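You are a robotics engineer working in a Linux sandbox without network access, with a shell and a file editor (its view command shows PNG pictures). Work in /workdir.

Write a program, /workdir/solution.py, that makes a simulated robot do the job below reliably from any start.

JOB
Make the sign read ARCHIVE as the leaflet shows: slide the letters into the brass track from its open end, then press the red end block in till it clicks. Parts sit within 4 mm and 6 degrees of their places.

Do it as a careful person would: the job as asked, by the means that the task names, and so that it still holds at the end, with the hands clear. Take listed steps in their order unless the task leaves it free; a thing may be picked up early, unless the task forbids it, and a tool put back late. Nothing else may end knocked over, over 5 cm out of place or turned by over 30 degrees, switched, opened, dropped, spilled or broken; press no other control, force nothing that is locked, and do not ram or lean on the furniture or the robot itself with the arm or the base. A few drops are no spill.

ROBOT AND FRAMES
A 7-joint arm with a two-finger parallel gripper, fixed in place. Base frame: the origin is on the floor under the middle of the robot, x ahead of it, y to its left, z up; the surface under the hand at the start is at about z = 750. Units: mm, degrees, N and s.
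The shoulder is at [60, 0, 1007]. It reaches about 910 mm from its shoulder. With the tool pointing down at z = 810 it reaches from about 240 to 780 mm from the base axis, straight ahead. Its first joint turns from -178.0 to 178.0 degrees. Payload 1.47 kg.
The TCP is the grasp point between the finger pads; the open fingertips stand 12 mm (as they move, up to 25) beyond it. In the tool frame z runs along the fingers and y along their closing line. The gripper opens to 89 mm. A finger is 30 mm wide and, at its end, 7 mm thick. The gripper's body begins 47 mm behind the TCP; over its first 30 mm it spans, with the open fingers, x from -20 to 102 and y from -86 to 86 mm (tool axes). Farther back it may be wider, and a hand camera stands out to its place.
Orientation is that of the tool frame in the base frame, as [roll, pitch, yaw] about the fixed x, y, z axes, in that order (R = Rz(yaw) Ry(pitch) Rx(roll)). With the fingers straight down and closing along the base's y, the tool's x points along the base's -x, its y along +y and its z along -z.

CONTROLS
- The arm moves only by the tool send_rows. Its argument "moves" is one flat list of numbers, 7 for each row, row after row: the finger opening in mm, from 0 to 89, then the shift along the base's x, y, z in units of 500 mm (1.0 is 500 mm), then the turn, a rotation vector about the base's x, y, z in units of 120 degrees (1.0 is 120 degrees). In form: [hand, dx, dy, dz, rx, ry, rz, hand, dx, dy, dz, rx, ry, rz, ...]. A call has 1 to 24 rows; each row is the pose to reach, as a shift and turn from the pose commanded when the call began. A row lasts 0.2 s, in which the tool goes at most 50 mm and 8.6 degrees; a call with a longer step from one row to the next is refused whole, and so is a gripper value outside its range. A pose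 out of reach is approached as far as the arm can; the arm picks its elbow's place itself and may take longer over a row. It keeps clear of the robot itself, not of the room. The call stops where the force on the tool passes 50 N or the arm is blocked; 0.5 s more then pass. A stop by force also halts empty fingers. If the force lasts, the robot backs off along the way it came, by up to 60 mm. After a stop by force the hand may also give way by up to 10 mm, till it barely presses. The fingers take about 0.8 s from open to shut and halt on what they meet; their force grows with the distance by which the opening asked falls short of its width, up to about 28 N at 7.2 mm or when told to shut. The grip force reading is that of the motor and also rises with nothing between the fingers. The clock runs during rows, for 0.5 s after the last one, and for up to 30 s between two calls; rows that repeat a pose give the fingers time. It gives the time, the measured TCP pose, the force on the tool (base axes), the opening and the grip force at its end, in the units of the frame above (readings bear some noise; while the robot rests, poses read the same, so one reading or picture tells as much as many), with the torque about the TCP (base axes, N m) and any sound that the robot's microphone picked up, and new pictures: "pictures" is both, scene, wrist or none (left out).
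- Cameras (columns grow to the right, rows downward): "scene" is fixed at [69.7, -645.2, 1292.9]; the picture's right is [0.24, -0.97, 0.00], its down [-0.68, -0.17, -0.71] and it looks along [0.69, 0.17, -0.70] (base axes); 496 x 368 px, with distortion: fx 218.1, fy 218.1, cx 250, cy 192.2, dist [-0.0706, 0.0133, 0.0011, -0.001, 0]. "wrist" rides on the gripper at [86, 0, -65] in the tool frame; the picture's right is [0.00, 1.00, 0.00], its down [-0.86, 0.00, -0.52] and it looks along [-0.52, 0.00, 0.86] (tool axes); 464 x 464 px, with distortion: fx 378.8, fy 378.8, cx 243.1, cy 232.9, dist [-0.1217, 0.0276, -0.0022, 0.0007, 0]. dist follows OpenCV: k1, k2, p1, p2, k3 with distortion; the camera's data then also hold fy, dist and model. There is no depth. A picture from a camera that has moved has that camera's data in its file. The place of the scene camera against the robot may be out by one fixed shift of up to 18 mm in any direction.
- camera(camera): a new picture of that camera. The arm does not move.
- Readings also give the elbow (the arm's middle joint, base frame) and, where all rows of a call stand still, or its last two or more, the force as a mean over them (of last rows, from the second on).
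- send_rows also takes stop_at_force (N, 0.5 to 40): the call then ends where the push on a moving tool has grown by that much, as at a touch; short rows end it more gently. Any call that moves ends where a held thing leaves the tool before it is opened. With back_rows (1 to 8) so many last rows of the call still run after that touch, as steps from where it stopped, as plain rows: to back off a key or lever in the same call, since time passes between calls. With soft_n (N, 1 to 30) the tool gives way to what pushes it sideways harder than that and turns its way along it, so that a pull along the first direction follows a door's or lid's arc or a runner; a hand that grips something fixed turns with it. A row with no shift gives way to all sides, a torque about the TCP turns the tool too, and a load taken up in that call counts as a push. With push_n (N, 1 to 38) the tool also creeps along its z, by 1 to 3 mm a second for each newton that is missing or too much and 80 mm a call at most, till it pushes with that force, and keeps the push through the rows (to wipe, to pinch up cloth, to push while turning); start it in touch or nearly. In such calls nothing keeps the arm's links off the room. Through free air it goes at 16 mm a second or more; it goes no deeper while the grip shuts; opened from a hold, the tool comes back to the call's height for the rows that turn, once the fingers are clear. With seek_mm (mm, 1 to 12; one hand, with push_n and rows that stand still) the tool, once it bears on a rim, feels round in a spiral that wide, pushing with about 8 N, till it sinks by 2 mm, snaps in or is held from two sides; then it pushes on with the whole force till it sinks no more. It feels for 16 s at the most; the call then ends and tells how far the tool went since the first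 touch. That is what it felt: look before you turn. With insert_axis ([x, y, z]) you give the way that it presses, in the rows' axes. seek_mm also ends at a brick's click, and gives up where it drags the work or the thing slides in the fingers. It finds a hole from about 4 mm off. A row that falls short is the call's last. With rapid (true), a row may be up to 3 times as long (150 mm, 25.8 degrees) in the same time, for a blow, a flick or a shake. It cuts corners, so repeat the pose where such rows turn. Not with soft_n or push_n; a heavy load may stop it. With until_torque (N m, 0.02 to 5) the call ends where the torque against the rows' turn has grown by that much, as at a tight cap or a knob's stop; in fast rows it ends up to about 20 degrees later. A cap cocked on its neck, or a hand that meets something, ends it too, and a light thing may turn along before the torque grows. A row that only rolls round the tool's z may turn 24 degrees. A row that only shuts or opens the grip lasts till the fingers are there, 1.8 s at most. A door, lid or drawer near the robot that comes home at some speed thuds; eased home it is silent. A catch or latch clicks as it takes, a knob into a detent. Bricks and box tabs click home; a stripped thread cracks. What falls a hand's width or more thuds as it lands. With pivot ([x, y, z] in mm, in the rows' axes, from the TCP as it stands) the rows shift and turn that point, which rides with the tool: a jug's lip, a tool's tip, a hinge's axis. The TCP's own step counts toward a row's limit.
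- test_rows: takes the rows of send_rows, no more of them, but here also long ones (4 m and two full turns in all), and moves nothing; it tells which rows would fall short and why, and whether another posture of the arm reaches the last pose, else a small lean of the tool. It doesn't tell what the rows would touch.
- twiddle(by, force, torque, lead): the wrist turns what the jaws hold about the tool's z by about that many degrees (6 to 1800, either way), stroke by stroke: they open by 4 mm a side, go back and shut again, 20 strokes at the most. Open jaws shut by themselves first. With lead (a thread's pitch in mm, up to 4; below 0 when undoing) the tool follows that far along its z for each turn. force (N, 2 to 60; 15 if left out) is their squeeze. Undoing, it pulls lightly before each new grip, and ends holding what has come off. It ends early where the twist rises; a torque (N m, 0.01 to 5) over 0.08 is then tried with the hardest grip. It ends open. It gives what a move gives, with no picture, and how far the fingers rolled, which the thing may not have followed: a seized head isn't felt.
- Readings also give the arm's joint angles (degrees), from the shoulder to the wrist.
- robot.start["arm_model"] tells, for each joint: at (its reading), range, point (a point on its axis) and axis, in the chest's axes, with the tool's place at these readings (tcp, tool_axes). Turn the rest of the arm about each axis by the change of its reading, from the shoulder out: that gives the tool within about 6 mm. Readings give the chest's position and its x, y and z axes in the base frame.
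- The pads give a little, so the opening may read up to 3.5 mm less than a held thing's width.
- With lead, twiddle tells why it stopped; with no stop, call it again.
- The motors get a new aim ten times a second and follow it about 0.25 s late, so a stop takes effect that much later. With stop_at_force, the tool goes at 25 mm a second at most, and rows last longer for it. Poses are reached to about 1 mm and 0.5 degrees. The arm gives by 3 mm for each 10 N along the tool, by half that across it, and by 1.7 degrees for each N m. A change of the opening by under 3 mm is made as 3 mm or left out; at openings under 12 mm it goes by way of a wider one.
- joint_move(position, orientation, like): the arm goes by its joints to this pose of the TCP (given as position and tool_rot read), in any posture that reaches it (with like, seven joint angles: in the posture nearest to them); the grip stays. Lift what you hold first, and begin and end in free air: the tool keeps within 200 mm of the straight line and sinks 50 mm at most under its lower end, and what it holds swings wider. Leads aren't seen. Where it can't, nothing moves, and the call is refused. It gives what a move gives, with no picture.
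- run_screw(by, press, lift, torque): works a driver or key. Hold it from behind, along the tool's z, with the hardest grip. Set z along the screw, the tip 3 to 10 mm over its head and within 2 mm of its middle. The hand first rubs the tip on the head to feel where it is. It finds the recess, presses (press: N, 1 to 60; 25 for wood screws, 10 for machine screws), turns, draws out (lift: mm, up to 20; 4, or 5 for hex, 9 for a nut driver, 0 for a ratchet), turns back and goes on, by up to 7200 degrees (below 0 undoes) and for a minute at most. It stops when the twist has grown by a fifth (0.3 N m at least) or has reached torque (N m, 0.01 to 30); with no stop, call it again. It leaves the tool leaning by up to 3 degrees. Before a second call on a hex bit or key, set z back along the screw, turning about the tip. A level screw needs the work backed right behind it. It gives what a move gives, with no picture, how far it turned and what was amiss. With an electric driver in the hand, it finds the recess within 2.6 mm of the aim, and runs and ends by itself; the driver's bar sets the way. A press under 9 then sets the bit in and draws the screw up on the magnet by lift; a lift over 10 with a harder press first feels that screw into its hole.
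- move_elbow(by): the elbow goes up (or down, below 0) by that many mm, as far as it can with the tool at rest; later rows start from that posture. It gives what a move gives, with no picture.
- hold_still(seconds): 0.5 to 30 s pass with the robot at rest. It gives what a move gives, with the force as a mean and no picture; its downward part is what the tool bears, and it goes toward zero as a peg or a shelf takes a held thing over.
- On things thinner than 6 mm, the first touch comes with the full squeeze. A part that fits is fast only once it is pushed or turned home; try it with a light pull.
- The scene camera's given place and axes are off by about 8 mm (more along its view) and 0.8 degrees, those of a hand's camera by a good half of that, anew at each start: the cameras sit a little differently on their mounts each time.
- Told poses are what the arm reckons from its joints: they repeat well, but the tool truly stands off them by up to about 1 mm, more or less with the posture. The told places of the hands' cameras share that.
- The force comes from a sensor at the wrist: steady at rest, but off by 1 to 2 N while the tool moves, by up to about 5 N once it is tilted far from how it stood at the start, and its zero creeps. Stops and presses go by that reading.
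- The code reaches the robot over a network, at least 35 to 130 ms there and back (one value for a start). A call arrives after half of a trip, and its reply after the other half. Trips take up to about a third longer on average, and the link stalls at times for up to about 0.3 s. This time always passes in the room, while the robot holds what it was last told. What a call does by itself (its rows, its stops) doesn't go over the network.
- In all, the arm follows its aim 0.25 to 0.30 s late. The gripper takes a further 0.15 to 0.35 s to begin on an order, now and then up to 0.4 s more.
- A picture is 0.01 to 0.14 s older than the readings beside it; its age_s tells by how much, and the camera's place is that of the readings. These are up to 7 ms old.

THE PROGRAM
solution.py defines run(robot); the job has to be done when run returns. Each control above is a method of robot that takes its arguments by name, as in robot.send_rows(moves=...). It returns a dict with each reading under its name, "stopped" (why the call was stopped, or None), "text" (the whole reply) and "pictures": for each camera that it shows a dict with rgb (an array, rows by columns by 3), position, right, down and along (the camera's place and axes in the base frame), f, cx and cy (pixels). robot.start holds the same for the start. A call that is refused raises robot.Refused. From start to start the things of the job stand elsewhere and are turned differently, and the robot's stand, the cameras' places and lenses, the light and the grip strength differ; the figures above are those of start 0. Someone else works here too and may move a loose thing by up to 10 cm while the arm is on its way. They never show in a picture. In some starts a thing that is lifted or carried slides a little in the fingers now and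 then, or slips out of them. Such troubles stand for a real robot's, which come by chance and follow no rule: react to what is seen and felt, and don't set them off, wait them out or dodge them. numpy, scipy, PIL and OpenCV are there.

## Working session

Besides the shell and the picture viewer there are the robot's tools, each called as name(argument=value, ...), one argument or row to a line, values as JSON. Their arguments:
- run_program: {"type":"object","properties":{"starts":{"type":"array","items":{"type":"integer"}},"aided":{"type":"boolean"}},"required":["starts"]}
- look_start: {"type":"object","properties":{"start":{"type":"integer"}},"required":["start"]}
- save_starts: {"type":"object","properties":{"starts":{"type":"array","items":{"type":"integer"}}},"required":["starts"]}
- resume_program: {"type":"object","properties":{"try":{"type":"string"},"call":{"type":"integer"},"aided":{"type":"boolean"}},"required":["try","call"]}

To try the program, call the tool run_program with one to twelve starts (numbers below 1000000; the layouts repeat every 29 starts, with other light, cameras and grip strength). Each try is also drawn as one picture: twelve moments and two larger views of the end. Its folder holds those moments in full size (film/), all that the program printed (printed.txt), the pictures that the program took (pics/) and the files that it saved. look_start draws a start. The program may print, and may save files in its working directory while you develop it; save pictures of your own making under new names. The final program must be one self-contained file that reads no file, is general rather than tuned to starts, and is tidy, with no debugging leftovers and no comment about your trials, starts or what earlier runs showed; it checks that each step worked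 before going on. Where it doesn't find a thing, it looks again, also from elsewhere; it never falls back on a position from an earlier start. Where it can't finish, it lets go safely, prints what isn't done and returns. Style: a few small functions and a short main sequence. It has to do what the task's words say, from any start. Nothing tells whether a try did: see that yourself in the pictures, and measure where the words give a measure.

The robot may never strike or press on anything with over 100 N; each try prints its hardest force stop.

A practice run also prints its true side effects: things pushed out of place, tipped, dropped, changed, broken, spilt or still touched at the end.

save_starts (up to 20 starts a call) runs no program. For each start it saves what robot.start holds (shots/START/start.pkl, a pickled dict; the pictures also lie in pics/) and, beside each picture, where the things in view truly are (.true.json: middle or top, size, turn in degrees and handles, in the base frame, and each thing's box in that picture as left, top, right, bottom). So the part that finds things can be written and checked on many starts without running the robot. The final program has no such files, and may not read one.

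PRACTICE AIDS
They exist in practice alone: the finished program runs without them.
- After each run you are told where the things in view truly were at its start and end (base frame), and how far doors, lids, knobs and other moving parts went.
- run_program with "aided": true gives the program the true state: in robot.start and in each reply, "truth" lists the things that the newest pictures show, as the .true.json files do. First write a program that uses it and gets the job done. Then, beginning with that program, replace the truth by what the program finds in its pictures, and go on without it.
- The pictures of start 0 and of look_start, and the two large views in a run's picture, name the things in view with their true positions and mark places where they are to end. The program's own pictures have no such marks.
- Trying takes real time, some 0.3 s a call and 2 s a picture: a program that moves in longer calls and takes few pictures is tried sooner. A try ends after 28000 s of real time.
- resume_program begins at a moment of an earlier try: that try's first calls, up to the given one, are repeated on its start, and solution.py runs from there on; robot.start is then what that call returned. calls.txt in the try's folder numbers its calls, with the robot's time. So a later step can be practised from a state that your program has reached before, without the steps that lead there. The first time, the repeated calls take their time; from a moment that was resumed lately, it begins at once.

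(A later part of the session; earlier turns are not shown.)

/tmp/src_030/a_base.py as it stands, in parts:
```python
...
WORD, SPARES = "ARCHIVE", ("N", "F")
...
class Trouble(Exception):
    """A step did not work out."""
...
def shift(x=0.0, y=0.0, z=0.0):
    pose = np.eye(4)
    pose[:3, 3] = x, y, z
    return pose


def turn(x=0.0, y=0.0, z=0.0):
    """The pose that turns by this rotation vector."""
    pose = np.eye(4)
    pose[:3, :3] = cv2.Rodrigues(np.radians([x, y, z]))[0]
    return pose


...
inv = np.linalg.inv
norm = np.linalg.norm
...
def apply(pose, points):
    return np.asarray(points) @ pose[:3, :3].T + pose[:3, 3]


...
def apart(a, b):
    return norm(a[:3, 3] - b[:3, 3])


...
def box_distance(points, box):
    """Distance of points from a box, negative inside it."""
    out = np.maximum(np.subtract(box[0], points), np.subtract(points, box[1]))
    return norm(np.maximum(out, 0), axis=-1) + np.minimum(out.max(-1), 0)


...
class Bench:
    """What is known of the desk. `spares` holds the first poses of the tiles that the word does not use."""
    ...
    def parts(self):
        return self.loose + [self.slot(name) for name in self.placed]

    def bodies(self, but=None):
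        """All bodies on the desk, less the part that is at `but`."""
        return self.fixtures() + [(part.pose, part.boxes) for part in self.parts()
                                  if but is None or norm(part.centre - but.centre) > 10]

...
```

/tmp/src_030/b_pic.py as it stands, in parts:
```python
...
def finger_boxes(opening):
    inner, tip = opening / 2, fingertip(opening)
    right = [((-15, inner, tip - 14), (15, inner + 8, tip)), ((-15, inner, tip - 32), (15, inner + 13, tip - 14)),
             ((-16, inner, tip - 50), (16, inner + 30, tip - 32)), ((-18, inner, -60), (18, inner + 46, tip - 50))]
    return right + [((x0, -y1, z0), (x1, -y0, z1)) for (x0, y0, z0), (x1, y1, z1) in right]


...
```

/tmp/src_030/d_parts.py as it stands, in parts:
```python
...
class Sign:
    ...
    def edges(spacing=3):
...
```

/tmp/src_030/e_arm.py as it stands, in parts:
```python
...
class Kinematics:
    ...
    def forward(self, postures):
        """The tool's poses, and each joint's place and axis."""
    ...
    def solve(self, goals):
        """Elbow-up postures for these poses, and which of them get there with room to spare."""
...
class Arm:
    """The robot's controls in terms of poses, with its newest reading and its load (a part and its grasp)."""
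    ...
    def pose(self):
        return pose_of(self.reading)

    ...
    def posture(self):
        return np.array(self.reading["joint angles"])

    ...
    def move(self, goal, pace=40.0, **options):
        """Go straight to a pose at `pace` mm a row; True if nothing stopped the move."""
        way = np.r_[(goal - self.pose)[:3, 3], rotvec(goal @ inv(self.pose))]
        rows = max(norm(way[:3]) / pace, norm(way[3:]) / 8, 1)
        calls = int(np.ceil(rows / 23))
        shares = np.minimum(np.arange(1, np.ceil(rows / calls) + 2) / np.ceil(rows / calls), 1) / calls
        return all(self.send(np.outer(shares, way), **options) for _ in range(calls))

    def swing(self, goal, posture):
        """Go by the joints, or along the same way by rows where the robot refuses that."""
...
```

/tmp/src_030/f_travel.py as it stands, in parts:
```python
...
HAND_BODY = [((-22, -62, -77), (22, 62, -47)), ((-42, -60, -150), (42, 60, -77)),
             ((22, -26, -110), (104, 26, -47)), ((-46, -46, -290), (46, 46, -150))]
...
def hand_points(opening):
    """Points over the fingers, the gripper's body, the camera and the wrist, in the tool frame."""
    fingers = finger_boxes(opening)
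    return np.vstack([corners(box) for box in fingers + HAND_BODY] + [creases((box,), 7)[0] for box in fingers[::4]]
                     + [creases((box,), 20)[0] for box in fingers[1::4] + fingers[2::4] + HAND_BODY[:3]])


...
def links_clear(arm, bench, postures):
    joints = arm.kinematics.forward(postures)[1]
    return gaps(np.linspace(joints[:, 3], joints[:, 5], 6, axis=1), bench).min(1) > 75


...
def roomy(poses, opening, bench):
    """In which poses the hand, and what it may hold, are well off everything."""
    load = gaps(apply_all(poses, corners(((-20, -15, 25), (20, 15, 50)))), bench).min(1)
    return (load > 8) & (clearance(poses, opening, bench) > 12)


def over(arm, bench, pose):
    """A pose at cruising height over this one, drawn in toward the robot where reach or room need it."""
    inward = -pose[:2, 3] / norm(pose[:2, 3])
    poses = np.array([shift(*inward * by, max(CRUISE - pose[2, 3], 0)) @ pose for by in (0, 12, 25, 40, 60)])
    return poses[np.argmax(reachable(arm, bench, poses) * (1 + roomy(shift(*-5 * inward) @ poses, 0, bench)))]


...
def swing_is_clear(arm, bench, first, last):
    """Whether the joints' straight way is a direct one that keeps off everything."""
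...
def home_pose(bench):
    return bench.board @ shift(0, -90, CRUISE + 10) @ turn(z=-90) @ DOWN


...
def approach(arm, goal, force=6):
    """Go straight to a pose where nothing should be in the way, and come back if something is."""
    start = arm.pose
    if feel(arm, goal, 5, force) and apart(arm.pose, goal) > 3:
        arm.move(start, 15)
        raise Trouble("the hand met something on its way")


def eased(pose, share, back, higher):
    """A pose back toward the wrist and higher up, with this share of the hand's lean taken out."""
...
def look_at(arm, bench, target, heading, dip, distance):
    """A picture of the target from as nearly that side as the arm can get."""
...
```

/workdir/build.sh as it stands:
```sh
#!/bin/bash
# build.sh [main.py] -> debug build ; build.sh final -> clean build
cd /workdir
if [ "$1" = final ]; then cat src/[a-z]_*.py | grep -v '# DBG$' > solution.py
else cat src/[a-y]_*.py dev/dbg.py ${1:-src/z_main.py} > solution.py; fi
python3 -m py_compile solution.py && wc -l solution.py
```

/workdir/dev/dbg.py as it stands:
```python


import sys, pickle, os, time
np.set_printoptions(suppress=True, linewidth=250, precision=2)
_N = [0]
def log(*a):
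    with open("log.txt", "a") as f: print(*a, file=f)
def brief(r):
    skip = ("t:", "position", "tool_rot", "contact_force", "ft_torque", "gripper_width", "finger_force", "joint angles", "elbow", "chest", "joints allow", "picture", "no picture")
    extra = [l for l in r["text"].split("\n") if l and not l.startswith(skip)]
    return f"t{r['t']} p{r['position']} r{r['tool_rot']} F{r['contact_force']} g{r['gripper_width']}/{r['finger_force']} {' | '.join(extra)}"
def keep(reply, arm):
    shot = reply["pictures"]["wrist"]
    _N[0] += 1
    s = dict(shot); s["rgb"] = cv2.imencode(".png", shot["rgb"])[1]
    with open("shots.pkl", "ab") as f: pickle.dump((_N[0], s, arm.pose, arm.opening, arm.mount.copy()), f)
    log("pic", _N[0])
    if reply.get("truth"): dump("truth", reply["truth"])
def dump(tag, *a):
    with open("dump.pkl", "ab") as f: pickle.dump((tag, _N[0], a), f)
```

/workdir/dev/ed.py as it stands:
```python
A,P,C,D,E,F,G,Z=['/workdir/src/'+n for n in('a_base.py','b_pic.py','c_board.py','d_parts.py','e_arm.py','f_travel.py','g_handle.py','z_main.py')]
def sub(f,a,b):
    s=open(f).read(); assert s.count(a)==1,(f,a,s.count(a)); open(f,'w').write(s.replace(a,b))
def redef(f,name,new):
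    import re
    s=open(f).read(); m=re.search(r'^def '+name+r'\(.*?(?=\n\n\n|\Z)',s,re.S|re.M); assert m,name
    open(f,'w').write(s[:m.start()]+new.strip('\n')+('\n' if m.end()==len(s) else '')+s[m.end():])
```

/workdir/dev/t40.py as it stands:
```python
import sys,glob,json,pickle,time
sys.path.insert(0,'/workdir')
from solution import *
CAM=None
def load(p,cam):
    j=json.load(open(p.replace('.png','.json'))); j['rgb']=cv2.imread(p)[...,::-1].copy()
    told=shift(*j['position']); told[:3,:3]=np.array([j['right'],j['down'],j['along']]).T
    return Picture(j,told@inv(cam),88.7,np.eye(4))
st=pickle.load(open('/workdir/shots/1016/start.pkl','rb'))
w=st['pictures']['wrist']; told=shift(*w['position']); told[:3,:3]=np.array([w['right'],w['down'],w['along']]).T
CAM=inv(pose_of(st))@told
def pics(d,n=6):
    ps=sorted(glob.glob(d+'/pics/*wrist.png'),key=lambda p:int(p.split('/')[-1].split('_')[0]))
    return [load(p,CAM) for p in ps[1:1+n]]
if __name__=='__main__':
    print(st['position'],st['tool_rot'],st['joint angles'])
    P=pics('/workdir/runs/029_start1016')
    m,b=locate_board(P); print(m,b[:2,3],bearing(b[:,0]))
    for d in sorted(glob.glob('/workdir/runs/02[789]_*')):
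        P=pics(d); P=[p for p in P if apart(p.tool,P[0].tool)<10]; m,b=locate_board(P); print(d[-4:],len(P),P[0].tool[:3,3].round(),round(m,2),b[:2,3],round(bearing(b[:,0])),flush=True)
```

```bash
cd /workdir; tail -22 runs/032_start58013/calls.txt | tr '\n' ';'; echo; ls runs/032_start58013/pics/*wrist.json | sort -t/ -k4 -n | tail -2 | while read f; do echo $f; cut -c1-170 $f; echo; done; echo; grep -v "joint_move$\|camera$\|send_rows$" runs/032_start58023/calls.txt | tail -8 | cut -c1-220; tail -40 runs/032_start58023/calls.txt | cut -c1-60| tr '\n' ';'
```

```text
366 687.9 s joint_move;367 689.7 s send_rows;368 693.9 s send_rows;369 694.0 s camera;370 696.8 s send_rows;371 698.4 s send_rows;372 700.0 s send_rows;373 701.7 s send_rows;374 703.1 s send_rows;375 704.9 s send_rows;376 706.9 s send_rows;377 708.3 s send_rows;378 710.3 s send_rows;379 714.5 s send_rows;380 716.5 s send_rows;381 719.1 s send_rows;382 720.4 s send_rows;383 721.4 s send_rows;384 723.0 s send_rows;385 724.8 s send_rows;386 726.7 s send_rows;387 728.7 s send_rows;
runs/032_start58013/pics/409_wrist.json
{"position": [9.0, -574.1, 1007.8], "right": [0.7097, 0.7045, 0.004], "down": [0.5736, -0.5811, 0.5774], "along": [0.409, -0.4075, -0.8165], "f": 378.8, "cx": 243.1, "cy"

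runs/032_start58013/pics/413_wrist.json
{"position": [209.9, -824.1, 922.8], "right": [-0.8662, -0.4997, -0.0025], "down": [-0.4841, 0.8405, -0.2433], "along": [0.1237, -0.2096, -0.9699], "f": 378.8, "cx": 243.


534 963.5 s send_rows;535 963.6 s camera;536 965.6 s send_rows;537 968.9 s send_rows;538 970.1 s send_rows;539 971.2 s send_rows;540 972.5 s send_rows;541 973.8 s send_rows;542 975.0 s send_rows;543 976.0 s send_rows;544 977.7 s send_rows;545 979.5 s send_rows;546 980.6 s send_rows;547 981.6 s joint_move;548 983.3 s send_rows;549 986.1 s send_rows;550 989.4 s send_rows;551 990.6 s send_rows;552 991.7 s send_rows;553 992.7 s send_rows;554 993.8 s send_rows;555 994.8 s send_rows;556 995.8 s send_rows;557 996.8 s send_rows;558 997.9 s send_rows;559 998.9 s send_rows;560 1000.0 s send_rows;561 1001.0 s send_rows;562 1002.0 s send_rows;563 1003.3 s send_rows;564 1006.3 s send_rows;565 1007.5 s send_rows;566 1009.8 s send_rows;567 1015.0 s joint_move;568 1015.1 s camera;569 1022.1 s joint_move;570 1022.1 s camera;571 1023.9 s joint_move;572 1024.0 s camera;573 1027.5 s joint_move;
```

View /workdir/runs/032_start58013/film.png

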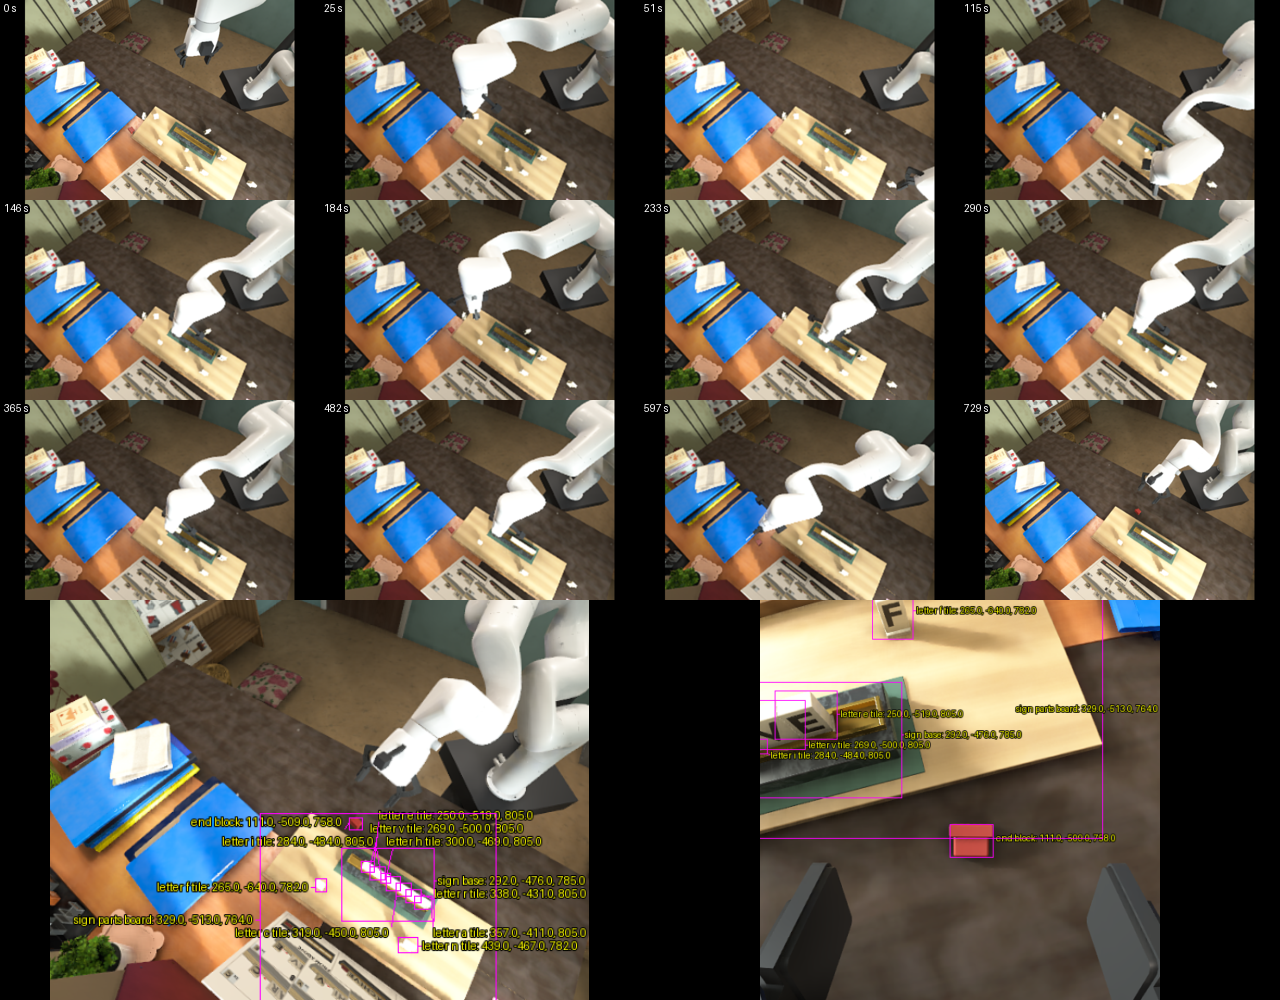

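```bash
cd /workdir; cp solution.py /tmp/final_032.py; cat > solution.py <<'EOF'
import pickle
def run(robot):
    s=robot.hold_still(seconds=0.5)
    print(s["position"],s["tool_rot"],s["joint angles"],s["gripper_width"])
    pickle.dump({k:v for k,v in s.items() if k!="pictures"},open("state.pkl","wb"))
EOF
```

```text
(no output)
```

resume_program(
  try="032_start58013",
  call=387,
)

```text
start 58013: the program ran to its end; ended at 729 s after 1 calls; force stops 0; side effects: none; picture: runs/033_start58013/film.png
truly, at the start (base frame, mm): letter a tile middle [409.0, -533.0, 782.0], turned -112.0 degrees; letter r tile middle [126.0, -636.0, 782.0], turned -90.0 degrees; letter c tile middle [255.0, -387.0, 770.0], turned -84.0 degrees; letter h tile middle [109.0, -701.0, 770.0], turned 157.0 degrees; letter i tile middle [326.0, -520.0, 783.0], turned -122.0 degrees; letter v tile middle [394.0, -361.0, 782.0], turned 52.0 degrees; letter e tile middle [534.0, -259.0, 770.0], turned -150.0 degrees; end block middle [170.0, -779.0, 758.0], turned 31.0 degrees; sign base middle [292.0, -476.0, 785.0], turned -135.0 degrees; letter f tile middle [265.0, -640.0, 782.0], turned -135.0 degrees; sign parts board middle [329.0, -513.0, 764.0], turned -135.0 degrees
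truly, at the end (base frame, mm): letter a tile middle [357.0, -411.0, 805.0], turned -135.0 degrees; letter r tile middle [338.0, -431.0, 805.0], turned -135.0 degrees; letter c tile middle [319.0, -450.0, 805.0], turned -135.0 degrees; letter h tile middle [300.0, -469.0, 805.0], turned -135.0 degrees; letter i tile middle [284.0, -484.0, 805.0], turned -135.0 degrees; letter v tile middle [269.0, -500.0, 805.0], turned -135.0 degrees; letter e tile middle [250.0, -519.0, 805.0], turned -135.0 degrees; end block middle [110.0, -508.0, 758.0], turned 30.0 degrees; sign base middle [292.0, -476.0, 785.0], turned -135.0 degrees; letter f tile middle [265.0, -640.0, 782.0], turned -135.0 degrees; sign parts board middle [329.0, -513.0, 764.0], turned -135.0 degrees; letter n tile middle [439.0, -467.0, 782.0], turned -135.0 degrees
truly, parts that move: stationery drawer slides from 0 (shut) to 270 (open) mm: 0 at the start, 0 to 0 on the way, 0 at the end; white-clipped folder cover turns from 0 (shut) to 182 (open) degrees: -0 at the start, -0 to -0 on the way, -0 at the end; manila folder cover turns from 0 (shut) to 182 (open) degrees: -0 at the start, -0 to -0 on the way, -0 at the end; navy folder cover turns from 0 (shut) to 182 (open) degrees: -0 at the start, -0 to -0 on the way, -0 at the end
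[89.4, -470.7, 895.1] [-179.9, -45.0, -60.0] [-175.3, 50.3, 101.3, 140.6, 90.5, -28.0, -133.2] 88.9
```

save_starts(
  starts=[58013],
)

```text
shots/58013: start.pkl, pics/000_scene.true.json, pics/000_wrist.true.json
```

```bash
cd /workdir; cat > /tmp/t46.py <<'EOF'
import sys,pickle; sys.path.insert(0,'/tmp')
from final_032 import *
class R: Refused=KeyError
r=R(); r.start=pickle.load(open('/workdir/shots/58013/start.pkl','rb')); arm=Arm(r); arm.reading=pickle.load(open('/workdir/runs/033_start58013/state.pkl','rb'))
B=shift(292,-476)@turn(z=-135); b=Bench(B,B,placed=list(WORD))
print(arm.reading['elbow'],arm.kinematics.forward(arm.posture[None])[0][0][:3,3], arm.kinematics.solve(arm.pose), arm.kinematics.limits.T)
for g in [arm.pose,home_pose(b)]+[eased(arm.pose,*h) for h in ((0.5, 60, 10), (1, 120, 10), (0, 120, 10), (0.5, 60, 70), (0, 0, 70))]:
    q,ok=arm.kinematics.solve(g); Q=np.linspace(arm.posture,q[0],30); P=arm.kinematics.forward(Q)[0]; pl=P[:,:3,3]
    print(ok,q.round()[0],'dev %.0f'%norm(pl-np.linspace(pl[0],pl[-1],30),axis=1).max(),'zmin %.0f'%pl[:,2].min(),roomy(P,89,b).all(),links_clear(arm,b,Q).all())
EOF
python3 /tmp/t46.py; cat > solution.py <<'EOF'
def run(robot):
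    for i in range(3):
        s=robot.move_elbow(by=300)
        print(s["t"],s["position"],s["tool_rot"],s["joint angles"],s["elbow"],s["stopped"],s["text"][:160].replace("\n"," "))
EOF
```

```text
[-154.0, -68.8, 1202.1] [  88.99157157 -470.66111737  895.07036582] (array([[-110.42822821,    9.04687826,   -1.10571976,  140.55480508,
         -87.80175405,  -33.84824777,   45.77823081]]), array([ True])) [[-175. -116. -175.   -3. -175.  -95. -175.]
 [ 175.  118.  175.  181.  175.  178.  175.]]
[ True] [-110.    9.   -1.  141.  -88.  -34.   46.] dev 119 zmin 855 True True
[ True] [-68.  -0.   0. 128.   0.  52. -23.] dev 140 zmin 802 False True
[ True] [-91. -12.  -0. 148.  26.  28. -53.] dev 124 zmin 778 False True
[ True] [-92.  -9.   0. 138.   0.  51. -32.] dev 136 zmin 795 False True
[ True] [ -98.  -22.    0.  159.   82.   26. -110.] dev 154 zmin 753 False True
[ True] [-93. -19.  -1. 143.  19.  38. -47.] dev 130 zmin 799 False True
[ True] [-81. -16.  -7. 147.  67.  20. -87.] dev 159 zmin 768 False True
```

resume_program(
  try="032_start58013",
  call=387,
)

```text
start 58013: the program ran to its end; ended at 730 s after 3 calls; force stops 0; side effects: none; picture: runs/035_start58013/film.png
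truly, at the start (base frame, mm): letter a tile middle [409.0, -533.0, 782.0], turned -112.0 degrees; letter r tile middle [126.0, -636.0, 782.0], turned -90.0 degrees; letter c tile middle [255.0, -387.0, 770.0], turned -84.0 degrees; letter h tile middle [109.0, -701.0, 770.0], turned 157.0 degrees; letter i tile middle [326.0, -520.0, 783.0], turned -122.0 degrees; letter v tile middle [394.0, -361.0, 782.0], turned 52.0 degrees; letter e tile middle [534.0, -259.0, 770.0], turned -150.0 degrees; end block middle [170.0, -779.0, 758.0], turned 31.0 degrees; sign base middle [292.0, -476.0, 785.0], turned -135.0 degrees; letter f tile middle [265.0, -640.0, 782.0], turned -135.0 degrees; sign parts board middle [329.0, -513.0, 764.0], turned -135.0 degrees
truly, at the end (base frame, mm): letter a tile middle [357.0, -411.0, 805.0], turned -135.0 degrees; letter r tile middle [338.0, -431.0, 805.0], turned -135.0 degrees; letter c tile middle [319.0, -450.0, 805.0], turned -135.0 degrees; letter h tile middle [300.0, -469.0, 805.0], turned -135.0 degrees; letter i tile middle [284.0, -484.0, 805.0], turned -135.0 degrees; letter v tile middle [269.0, -500.0, 805.0], turned -135.0 degrees; letter e tile middle [250.0, -519.0, 805.0], turned -135.0 degrees; end block middle [110.0, -508.0, 758.0], turned 30.0 degrees; sign base middle [292.0, -476.0, 785.0], turned -135.0 degrees; letter f tile middle [265.0, -640.0, 782.0], turned -135.0 degrees; sign parts board middle [329.0, -513.0, 764.0], turned -135.0 degrees; letter n tile middle [439.0, -467.0, 782.0], turned -135.0 degrees
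728.5 [89.4, -470.8, 895.1] [-179.9, -45.0, -60.0] [-175.3, 50.3, 101.3, 140.5, 90.5, -28.0, -133.2] [-154.0, -68.8, 1202.1] None t: 728.5 position: [89.4, -470.8, 895.1] tool_rot: [-179.9, -45.0, -60.0] contact_force: [0.1, 0.7, 0.1] ft_torque: [-0.04, 0.04, -0.03] gripper_width: 88.9 fin
729.4 [89.4, -470.8, 895.1] [-179.9, -45.0, -60.0] [-175.3, 50.3, 101.3, 140.6, 90.5, -28.0, -133.2] [-154.0, -68.8, 1202.1] None t: 729.4 position: [89.4, -470.8, 895.1] tool_rot: [-179.9, -45.0, -60.0] contact_force: [0.0, 0.6, 0.1] ft_torque: [-0.03, 0.04, -0.03] gripper_width: 88.9 fin
730.3 [89.4, -470.7, 895.1] [-179.9, -45.0, -60.0] [-175.3, 50.3, 101.3, 140.5, 90.5, -28.0, -133.2] [-154.0, -68.8, 1202.1] None t: 730.3 position: [89.4, -470.7, 895.1] tool_rot: [-179.9, -45.0, -60.0] contact_force: [0.0, 0.6, 0.1] ft_torque: [-0.03, 0.04, -0.02] gripper_width: 88.9 fin
```

```bash
cd /workdir/dev; grep -n "def travel" -A18 ../src/f_travel.py | grep DBG; python3 - <<'EOF'
exec(open('ed.py').read())
redef(F,'travel','''
def plan_route(arm, bench, goal):
    """The poses and postures of clear swings that end over the goal, or None."""
    detours = product(((0.5, 60, 10), (1, 120, 10), (0, 120, 10), (0.5, 60, 70), (0, 0, 70)), (arm.pose, goal))
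    stops = np.array([over(arm, bench, goal), home_pose(bench)] + [eased(pose, *how) for how, pose in detours])
    postures, solved = arm.kinematics.solve(stops)
    between = np.flatnonzero(solved[1:] & solved[0]) + 1
    for route in ([*via, 0] for count in range(4) for via in permutations(between, count)):
        legs = zip([arm.posture, *postures[route]], postures[route])
        if solved[0] and all(swing_is_clear(arm, bench, *leg) for leg in legs):
            return list(zip(stops[route], postures[route]))
    return None


def retreat(arm, bench):
    """Go straight to the open air high over the board's front, ending with the hand pointing down."""
    goal = eased(arm.pose, 1, 0, 170)
    goal[:2, 3] = home_pose(bench)[:2, 3]
    arm.move(goal, 10, stop_at_force=12)
    log("RETREAT", arm.posture, arm.reading["stopped"])  # DBG


def travel(arm, bench, goal):
    """Go up to cruising height, across by the joints, and down to the goal."""
    for lift in (rise, retreat):
        lift(arm, bench)
        route = plan_route(arm, bench, goal)
        if route:
            for stop in route:
                arm.swing(*stop)
            return approach(arm, goal) if apart(arm.pose, goal) > 4 else None
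    raise Trouble("the arm has no clear way")
''')
EOF
cd ..; ./build.sh final; cp solution.py /tmp/final_036.py; cat >> solution.py <<'EOF'


def run(robot):
    import pickle
    st=pickle.load(open('/workdir/shots/58013/start.pkl','rb'))
    for k in ("arm_model","chest axes","chest position"): robot.start[k]=st[k]
    arm=Arm(robot); B=shift(292,-476)@turn(z=-135); b=Bench(B,B,placed=list(WORD))
    r=retreat
    def spy(a,b): r(a,b); print("retreat",a.pose[:3,3],a.posture,a.reading["stopped"])
    globals()["retreat"]=spy
    look_at(arm,b,[110,-508,758],150,52,215); print(arm.posture)
EOF
python3 - <<'EOF'
import glob,cv2,numpy as np,json
d='/workdir/runs/032_start58001'
ps=sorted(glob.glob(d+'/pics/*wrist.png'),key=lambda p:int(p.split('/')[-1].split('_')[0]))[1:]
calls=[l.split() for l in open(d+'/calls.txt')]
cams=[int(c[0]) for c in calls if c[3]=='camera']
print(len(ps),len(cams),[(i,c) for i,c in enumerate(cams)][-62:])
EOF
```

```text
125-            if len(route) > 1: log("ROUTE", *route)  # DBG
1640 solution.py
114 114 [(52, 257), (53, 280), (54, 287), (55, 290), (56, 313), (57, 321), (58, 332), (59, 336), (60, 340), (61, 345), (62, 352), (63, 355), (64, 377), (65, 385), (66, 395), (67, 398), (68, 402), (69, 407), (70, 416), (71, 427), (72, 431), (73, 435), (74, 440), (75, 447), (76, 450), (77, 545), (78, 556), (79, 560), (80, 564), (81, 575), (82, 577), (83, 579), (84, 581), (85, 583), (86, 585), (87, 587), (88, 589), (89, 591), (90, 593), (91, 595), (92, 597), (93, 599), (94, 601), (95, 603), (96, 605), (97, 607), (98, 609), (99, 611), (100, 613), (101, 615), (102, 617), (103, 619), (104, 621), (105, 623), (106, 625), (107, 627), (108, 631), (109, 638), (110, 641), (111, 676), (112, 678), (113, 680)]
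```

resume_program(
  try="032_start58013",
  call=387,
)

```text
start 58013: the program crashed; ended at 738 s after 1 calls; force stops 0; side effects: none; picture: runs/036_start58013/film.png
truly, at the start (base frame, mm): letter a tile middle [409.0, -533.0, 782.0], turned -112.0 degrees; letter r tile middle [126.0, -636.0, 782.0], turned -90.0 degrees; letter c tile middle [255.0, -387.0, 770.0], turned -84.0 degrees; letter h tile middle [109.0, -701.0, 770.0], turned 157.0 degrees; letter i tile middle [326.0, -520.0, 783.0], turned -122.0 degrees; letter v tile middle [394.0, -361.0, 782.0], turned 52.0 degrees; letter e tile middle [534.0, -259.0, 770.0], turned -150.0 degrees; end block middle [170.0, -779.0, 758.0], turned 31.0 degrees; sign base middle [292.0, -476.0, 785.0], turned -135.0 degrees; letter f tile middle [265.0, -640.0, 782.0], turned -135.0 degrees; sign parts board middle [329.0, -513.0, 764.0], turned -135.0 degrees
truly, at the end (base frame, mm): letter a tile middle [357.0, -411.0, 805.0], turned -135.0 degrees; letter r tile middle [338.0, -431.0, 805.0], turned -135.0 degrees; letter c tile middle [319.0, -450.0, 805.0], turned -135.0 degrees; letter h tile middle [300.0, -469.0, 805.0], turned -135.0 degrees; letter i tile middle [284.0, -484.0, 805.0], turned -135.0 degrees; letter v tile middle [269.0, -500.0, 805.0], turned -135.0 degrees; letter e tile middle [250.0, -519.0, 805.0], turned -135.0 degrees; end block middle [110.0, -508.0, 758.0], turned 30.0 degrees; sign base middle [292.0, -476.0, 785.0], turned -135.0 degrees; sign parts board middle [329.0, -513.0, 764.0], turned -135.0 degrees; letter n tile middle [439.0, -467.0, 782.0], turned -135.0 degrees; letter f tile middle [265.0, -640.0, 782.0], turned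 -135.0 degrees; sign leaflet middle [526.0, -653.0, 883.0], turned -135.0 degrees
retreat [ 227.6 -413.4 1065.3] [-103.4   39.6   71.1   69.   142.6  -94.5 -161.1] None
Traceback (most recent call last):
  File "solution.py", line 1651, in run
    look_at(arm,b,[110,-508,758],150,52,215); print(arm.posture)
    ~~~~~~~^^^^^^^^^^^^^^^^^^^^^^^^^^^^^^^^^
  File "solution.py", line 984, in look_at
    travel(arm, bench, pose)
    ~~~~~~^^^^^^^^^^^^^^^^^^
  File "solution.py", line 965, in travel
    raise Trouble("the arm has no clear way")
<run_path>.Trouble: the arm has no clear way
```

```bash
cd /workdir/dev; python3 - <<'EOF'
exec(open('ed.py').read())
redef(F,'retreat','''
def unwind(arm, bench):
    """Climb, then go in short swings toward the usual posture high over the board's front, while the way is clear."""
    arm.move(eased(arm.pose, 0, 0, 130), 10, stop_at_force=12)
    usual = arm.kinematics.solve(shift(z=120) @ home_pose(bench))[0][0]
    postures = np.linspace(arm.posture, usual, 6)[1:]
    for pose, posture in zip(arm.kinematics.forward(postures)[0], postures):
        if not swing_is_clear(arm, bench, arm.posture, posture):
            break
        arm.swing(pose, posture)
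        log("UNWIND", arm.pose[:3, 3], arm.posture)  # DBG
''')
sub(F,'(rise, retreat)','(rise, unwind)')
EOF
cd ..; ./build.sh final; cp solution.py /tmp/final_036.py; cat >> solution.py <<'EOF'


def run(robot):
    import pickle
    st=pickle.load(open('/workdir/shots/58013/start.pkl','rb'))
    for k in ("arm_model","chest axes","chest position"): robot.start[k]=st[k]
    arm=Arm(robot); B=shift(292,-476)@turn(z=-135); b=Bench(B,B,placed=list(WORD))
    r=arm.swing
    def spy(a,b): r(a,b); print("swing",arm.pose[:3,3],arm.posture,abs(arm.posture-b).max().round())
    arm.swing=spy
    look_at(arm,b,[110,-508,758],150,52,215)
EOF
python3 - <<'EOF'
import glob,cv2,numpy as np,json
d='/workdir/runs/032_start58001'
ps=sorted(glob.glob(d+'/pics/*wrist.png'),key=lambda p:int(p.split('/')[-1].split('_')[0]))[1:]
ims=[]
for i in (63,74,75,76,109,110):
    im=cv2.imread(ps[i]); cv2.putText(im,str(i),(5,20),0,0.7,(0,255,255),2); ims.append(im)
cv2.imwrite('/tmp/a.png',np.vstack([np.hstack(ims[:3]),np.hstack(ims[3:])]))
EOF
```

```text
1644 solution.py
```

resume_program(
  try="032_start58013",
  call=387,
)

```text
start 58013: the program ran to its end; ended at 744 s after 9 calls; force stops 0; side effects: none; picture: runs/037_start58013/film.png
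truly, at the start (base frame, mm): letter a tile middle [409.0, -533.0, 782.0], turned -112.0 degrees; letter r tile middle [126.0, -636.0, 782.0], turned -90.0 degrees; letter c tile middle [255.0, -387.0, 770.0], turned -84.0 degrees; letter h tile middle [109.0, -701.0, 770.0], turned 157.0 degrees; letter i tile middle [326.0, -520.0, 783.0], turned -122.0 degrees; letter v tile middle [394.0, -361.0, 782.0], turned 52.0 degrees; letter e tile middle [534.0, -259.0, 770.0], turned -150.0 degrees; end block middle [170.0, -779.0, 758.0], turned 31.0 degrees; sign base middle [292.0, -476.0, 785.0], turned -135.0 degrees; letter f tile middle [265.0, -640.0, 782.0], turned -135.0 degrees; sign parts board middle [329.0, -513.0, 764.0], turned -135.0 degrees
truly, at the end (base frame, mm): letter a tile middle [357.0, -411.0, 805.0], turned -135.0 degrees; letter r tile middle [338.0, -431.0, 805.0], turned -135.0 degrees; letter c tile middle [319.0, -450.0, 805.0], turned -135.0 degrees; letter h tile middle [300.0, -469.0, 805.0], turned -135.0 degrees; letter i tile middle [284.0, -484.0, 805.0], turned -135.0 degrees; letter v tile middle [269.0, -500.0, 805.0], turned -135.0 degrees; letter e tile middle [250.0, -519.0, 805.0], turned -135.0 degrees; end block middle [110.0, -508.0, 758.0], turned 30.0 degrees; sign base middle [292.0, -476.0, 785.0], turned -135.0 degrees; letter f tile middle [265.0, -640.0, 782.0], turned -135.0 degrees; sign parts board middle [329.0, -513.0, 764.0], turned -135.0 degrees; letter n tile middle [439.0, -467.0, 782.0], turned -135.0 degrees; sign leaflet middle [526.0, -653.0, 883.0], turned -135.0 degrees; white-clipped folder middle [107.0, -948.0, 763.0], turned -143.0 degrees; white-clipped folder cover middle [93.0,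 -952.0, 766.0], turned to -0.0 degrees (shut 0.0, open 182.0); manila folder cover middle [75.0, -952.0, 759.0], turned to -0.0 degrees (shut 0.0, open 182.0)
truly, parts that move: white-clipped folder cover turns from 0 (shut) to 182 (open) degrees: -0 at the start, -0 to -0 on the way, -0 at the end; manila folder cover turns from 0 (shut) to 182 (open) degrees: -0 at the start, -0 to -0 on the way, -0 at the end
swing [ 214.1 -559.5  962.2] [-146.8   54.2   96.6  121.3   83.7  -35.  -125.5] 3.0
swing [ 324.8 -569.8  927.9] [-127.9   37.3   72.   120.5   59.9   -6.6  -96.1] 3.0
swing [ 376.8 -523.2  917.9] [-106.7   21.9   46.7  118.    44.2   20.2  -75.1] 2.0
swing [ 340.5 -466.4  946.9] [-89.5   8.1  25.6 116.3  21.   45.8 -48.2] 2.0
swing [ 227.5 -413.1 1025.7] [-66.9  -6.5  -1.  114.5   0.   71.7 -22.7] 1.0
swing [ 143.6 -528.2  895.3] [-76.3  19.8  -2.9 102.6  -4.9  62.4 -46.8] 2.0
```

View /tmp/a.png

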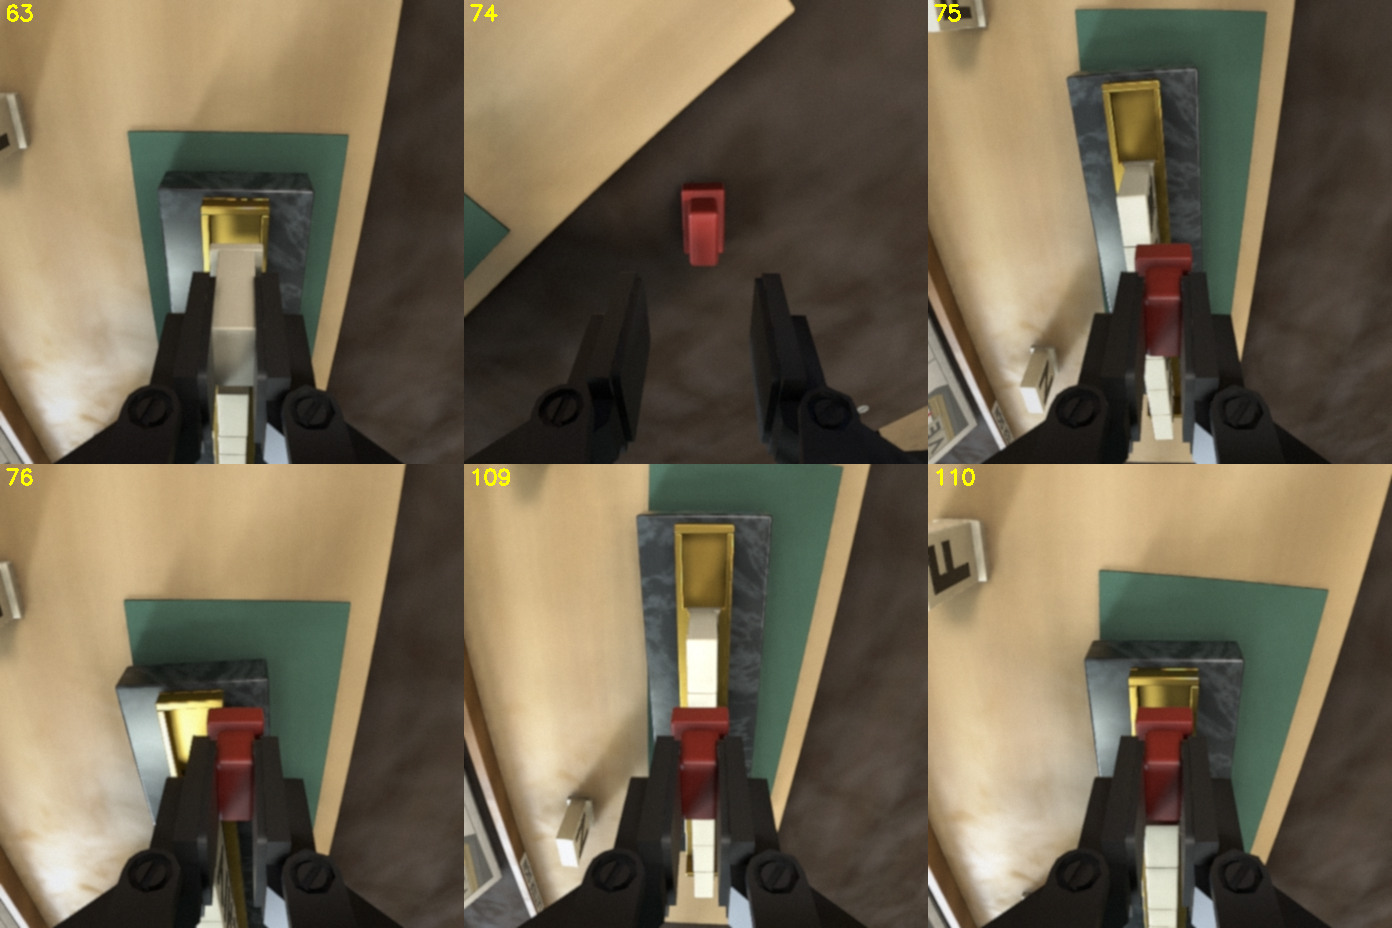

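```bash
cd /workdir; ./build.sh final; cp -r src /tmp/src_037; cd dev; cat > t47.py <<'EOF'
from t40 import *
d='/workdir/runs/032_start58001'
ps=sorted(glob.glob(d+'/pics/*wrist.png'),key=lambda p:int(p.split('/')[-1].split('_')[0]))[1:]
B=shift(433.5,-405)@turn(z=-135); ims=[]
for i in range(64,76):
    p=load(ps[i],CAM); T=inv(B)@p.tool; print(i,T[:3,3].round(),T[:3,2].round(2))
    im=cv2.resize(cv2.imread(ps[i]),None,fx=.72,fy=.72); cv2.putText(im,str(i),(5,20),0,0.7,(0,255,255),2); ims.append(im)
cv2.imwrite('/tmp/a.png',np.vstack([np.hstack(ims[k:k+4]) for k in (0,4,8)]))
EOF
python3 t47.py; sed -n 355,432p ../runs/032_start58001/calls.txt | awk '{printf "%s %s %s; ",$1,$2,substr($4,1,4)}'
```

```text
1644 solution.py
64 [271.  76. 843.] [-0.   -0.02 -1.  ]
65 [ 152. -104.  812.] [-0.01  0.02 -1.  ]
66 [ 117. -164.  913.] [ 0.06  0.1  -0.99]
67 [190. -98. 873.] [-0.12 -0.02 -0.99]
68 [129. -73. 873.] [ 0.07 -0.1  -0.99]
69 [ 166. -127.  829.] [-0.22  0.29 -0.93]
70 [183. -92. 809.] [ 0.68 -0.48 -0.56]
71 [ 239. -111.  880.] [-0.12  0.02 -0.99]
72 [182. -71. 880.] [ 0.06 -0.1  -0.99]
73 [ 171. -129.  880.] [ 0.09  0.08 -0.99]
74 [ 194. -100.  838.] [ 0.03 -0.   -1.  ]
75 [ 46.   1. 895.] [-0. -0. -1.]
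355 662.3 came; 356 664.5 send; 357 667.5 send; 358 668.8 send; 359 669.8 send; 360 671.1 send; 361 672.4 send; 362 673.4 send; 363 675.1 send; 364 676.9 send; 365 678.0 send; 366 679.1 join; 367 680.9 send; 368 685.0 send; 369 687.6 send; 370 691.0 send; 371 692.3 send; 372 694.0 send; 373 697.6 send; 374 700.6 join; 375 702.5 send; 376 705.5 send; 377 705.6 came; 378 708.7 send; 379 710.5 send; 380 712.2 send; 381 713.8 send; 382 715.1 send; 383 719.1 join; 384 723.3 send; 385 723.4 came; 386 726.2 send; 387 728.8 send; 388 730.1 send; 389 731.1 send; 390 732.8 send; 391 734.6 send; 392 736.1 send; 393 738.0 send; 394 744.5 join; 395 744.6 came; 396 749.8 join; 397 751.6 send; 398 751.7 came; 399 752.9 send; 400 755.6 join; 401 757.5 send; 402 757.6 came; 403 760.1 send; 404 763.7 join; 405 765.6 send; 406 769.4 send; 407 769.5 came; 408 772.5 send; 409 774.4 send; 410 776.1 send; 411 777.7 send; 412 779.2 send; 413 782.0 join; 414 786.0 join; 415 790.4 send; 416 790.5 came; 417 793.2 send; 418 794.8 send; 419 796.0 send; 420 797.1 send; 421 798.7 send; 422 800.6 send; 423 802.3 send; 424 804.2 send; 425 806.6 join; 426 808.2 send; 427 808.3 came; 428 809.4 send; 429 812.5 join; 430 813.9 send; 431 814.0 came; 432 815.1 send; 
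```

View /tmp/a.png

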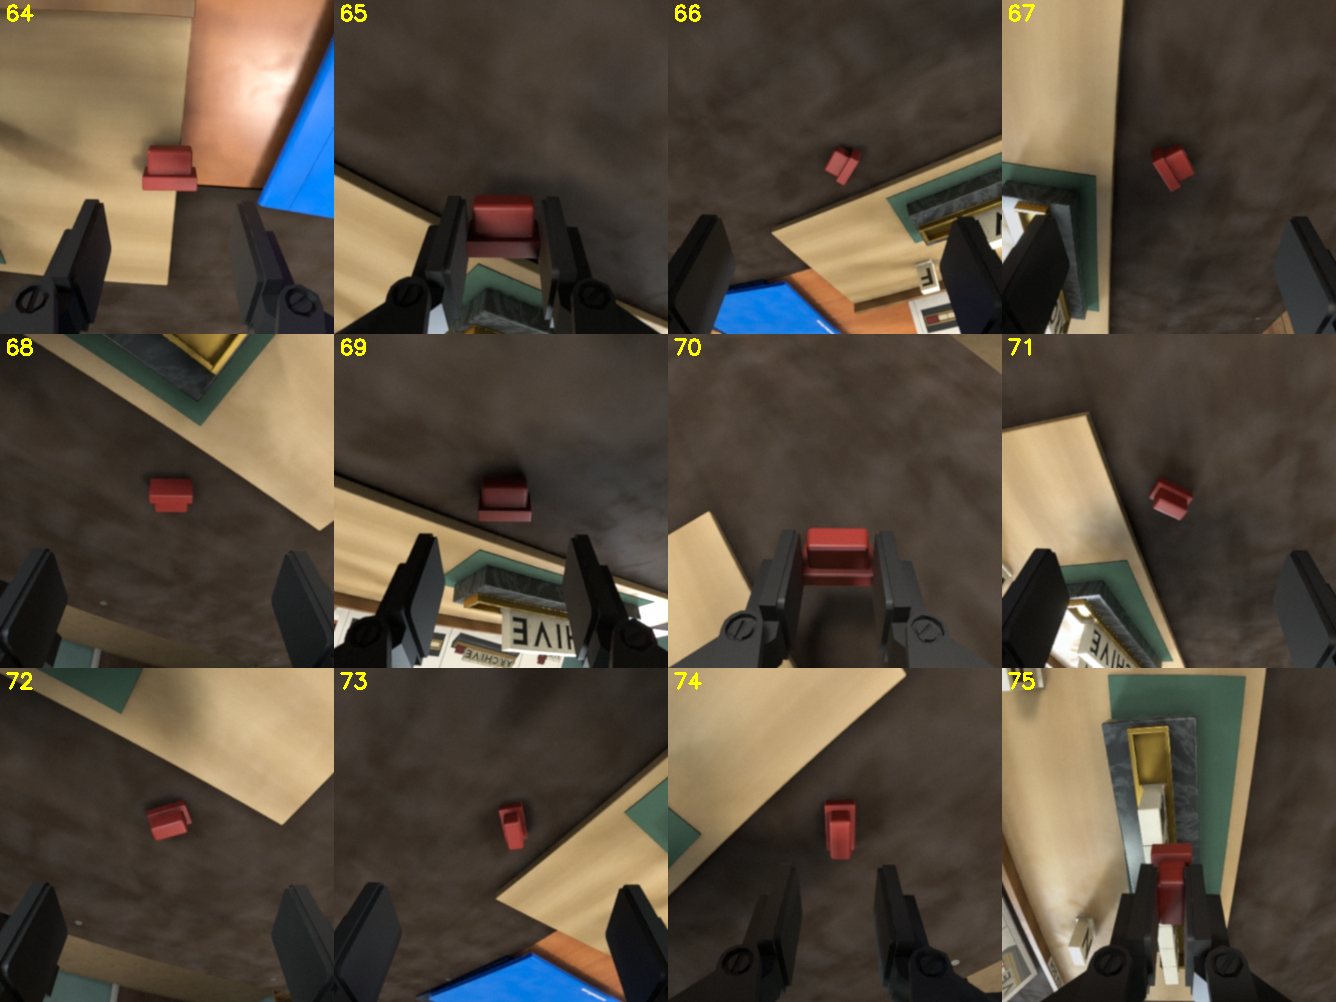

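```bash
cd /workdir/dev; cat > t48.py <<'EOF'
from t40 import *
d='/workdir/runs/032_start58001'
ps=sorted(glob.glob(d+'/pics/*wrist.png'),key=lambda p:int(p.split('/')[-1].split('_')[0]))[1:]
B=shift(433.5,-405)@turn(z=-135); B2=shift(447,-405)@turn(z=-130.5)
T=load(ps[70],CAM).tool; print((inv(B)@T).round(2))
for name,tr in(('before',B),('after',B2)):
  b=Bench(B,tr,placed=list(WORD))
  for dz,back,op in((0,0,32),(-22,0,32),(-30,0,32),(-30,0,48),(-30,25,48),(-30,50,48)):
    pts=hand_points(op); W=apply(shift(z=dz)@T@shift(z=-back),pts)
    g=np.min([box_distance(apply(inv(p),W),bx) for p,bxs in b.bodies()[1:] for bx in bxs],0)
    top=np.vstack([apply(s.pose,s.edges()[0]) for s in b.parts()]); L=apply(inv(shift(z=dz)@T@shift(z=-back)),top)
    h=np.min([box_distance(L,bx) for bx in finger_boxes(op)+HAND_BODY],0)
    print(name,dz,back,op,'gap %.1f'%g.min(),pts[g.argmin()].round(),'| tiles to hand boxes %.1f'%h.min(),L[h.argmin()].round())
EOF
python3 t48.py
```

```text
[[ 4.6000e-01 -5.8000e-01  6.8000e-01  1.8348e+02]
 [-3.2000e-01 -8.2000e-01 -4.8000e-01 -9.2130e+01]
 [ 8.3000e-01 -0.0000e+00 -5.6000e-01  8.0881e+02]
 [ 0.0000e+00  0.0000e+00  0.0000e+00  1.0000e+00]]
before 0 0 32 gap 32.6 [-42. -30. -77.] | tiles to hand boxes 23.8 [ -66.   -8. -126.]
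before -22 0 32 gap 11.4 [ -42.  -10. -150.] | tiles to hand boxes 5.6 [ -48.   -8. -138.]
before -30 0 32 gap 3.4 [ -42.  -10. -150.] | tiles to hand boxes -1.0 [ -41.   -8. -143.]
before -30 0 48 gap 3.4 [ -42.  -10. -150.] | tiles to hand boxes -1.0 [ -41.   -8. -143.]
before -30 25 48 gap 10.5 [-42. -30. -77.] | tiles to hand boxes -1.0 [ -41.   -8. -118.]
before -30 50 48 gap 12.1 [-42. -10. -77.] | tiles to hand boxes -1.0 [-41.  -8. -93.]
after 0 0 32 gap 34.8 [ -42.  -10. -150.] | tiles to hand boxes 31.0 [ -75.  -15. -139.]
after -22 0 32 gap 15.0 [ -42.  -10. -150.] | tiles to hand boxes 10.9 [ -57.  -15. -152.]
after -30 0 32 gap 10.3 [ -42.  -10. -150.] | tiles to hand boxes 4.3 [ -50.  -15. -156.]
after -30 0 48 gap 10.3 [ -42.  -10. -150.] | tiles to hand boxes 4.3 [ -50.  -15. -156.]
after -30 25 48 gap 17.4 [ -42.  -10. -150.] | tiles to hand boxes 8.3 [ -50.  -15. -131.]
after -30 50 48 gap 24.4 [-42. -30. -77.] | tiles to hand boxes 8.3 [ -50.  -15. -106.]
```

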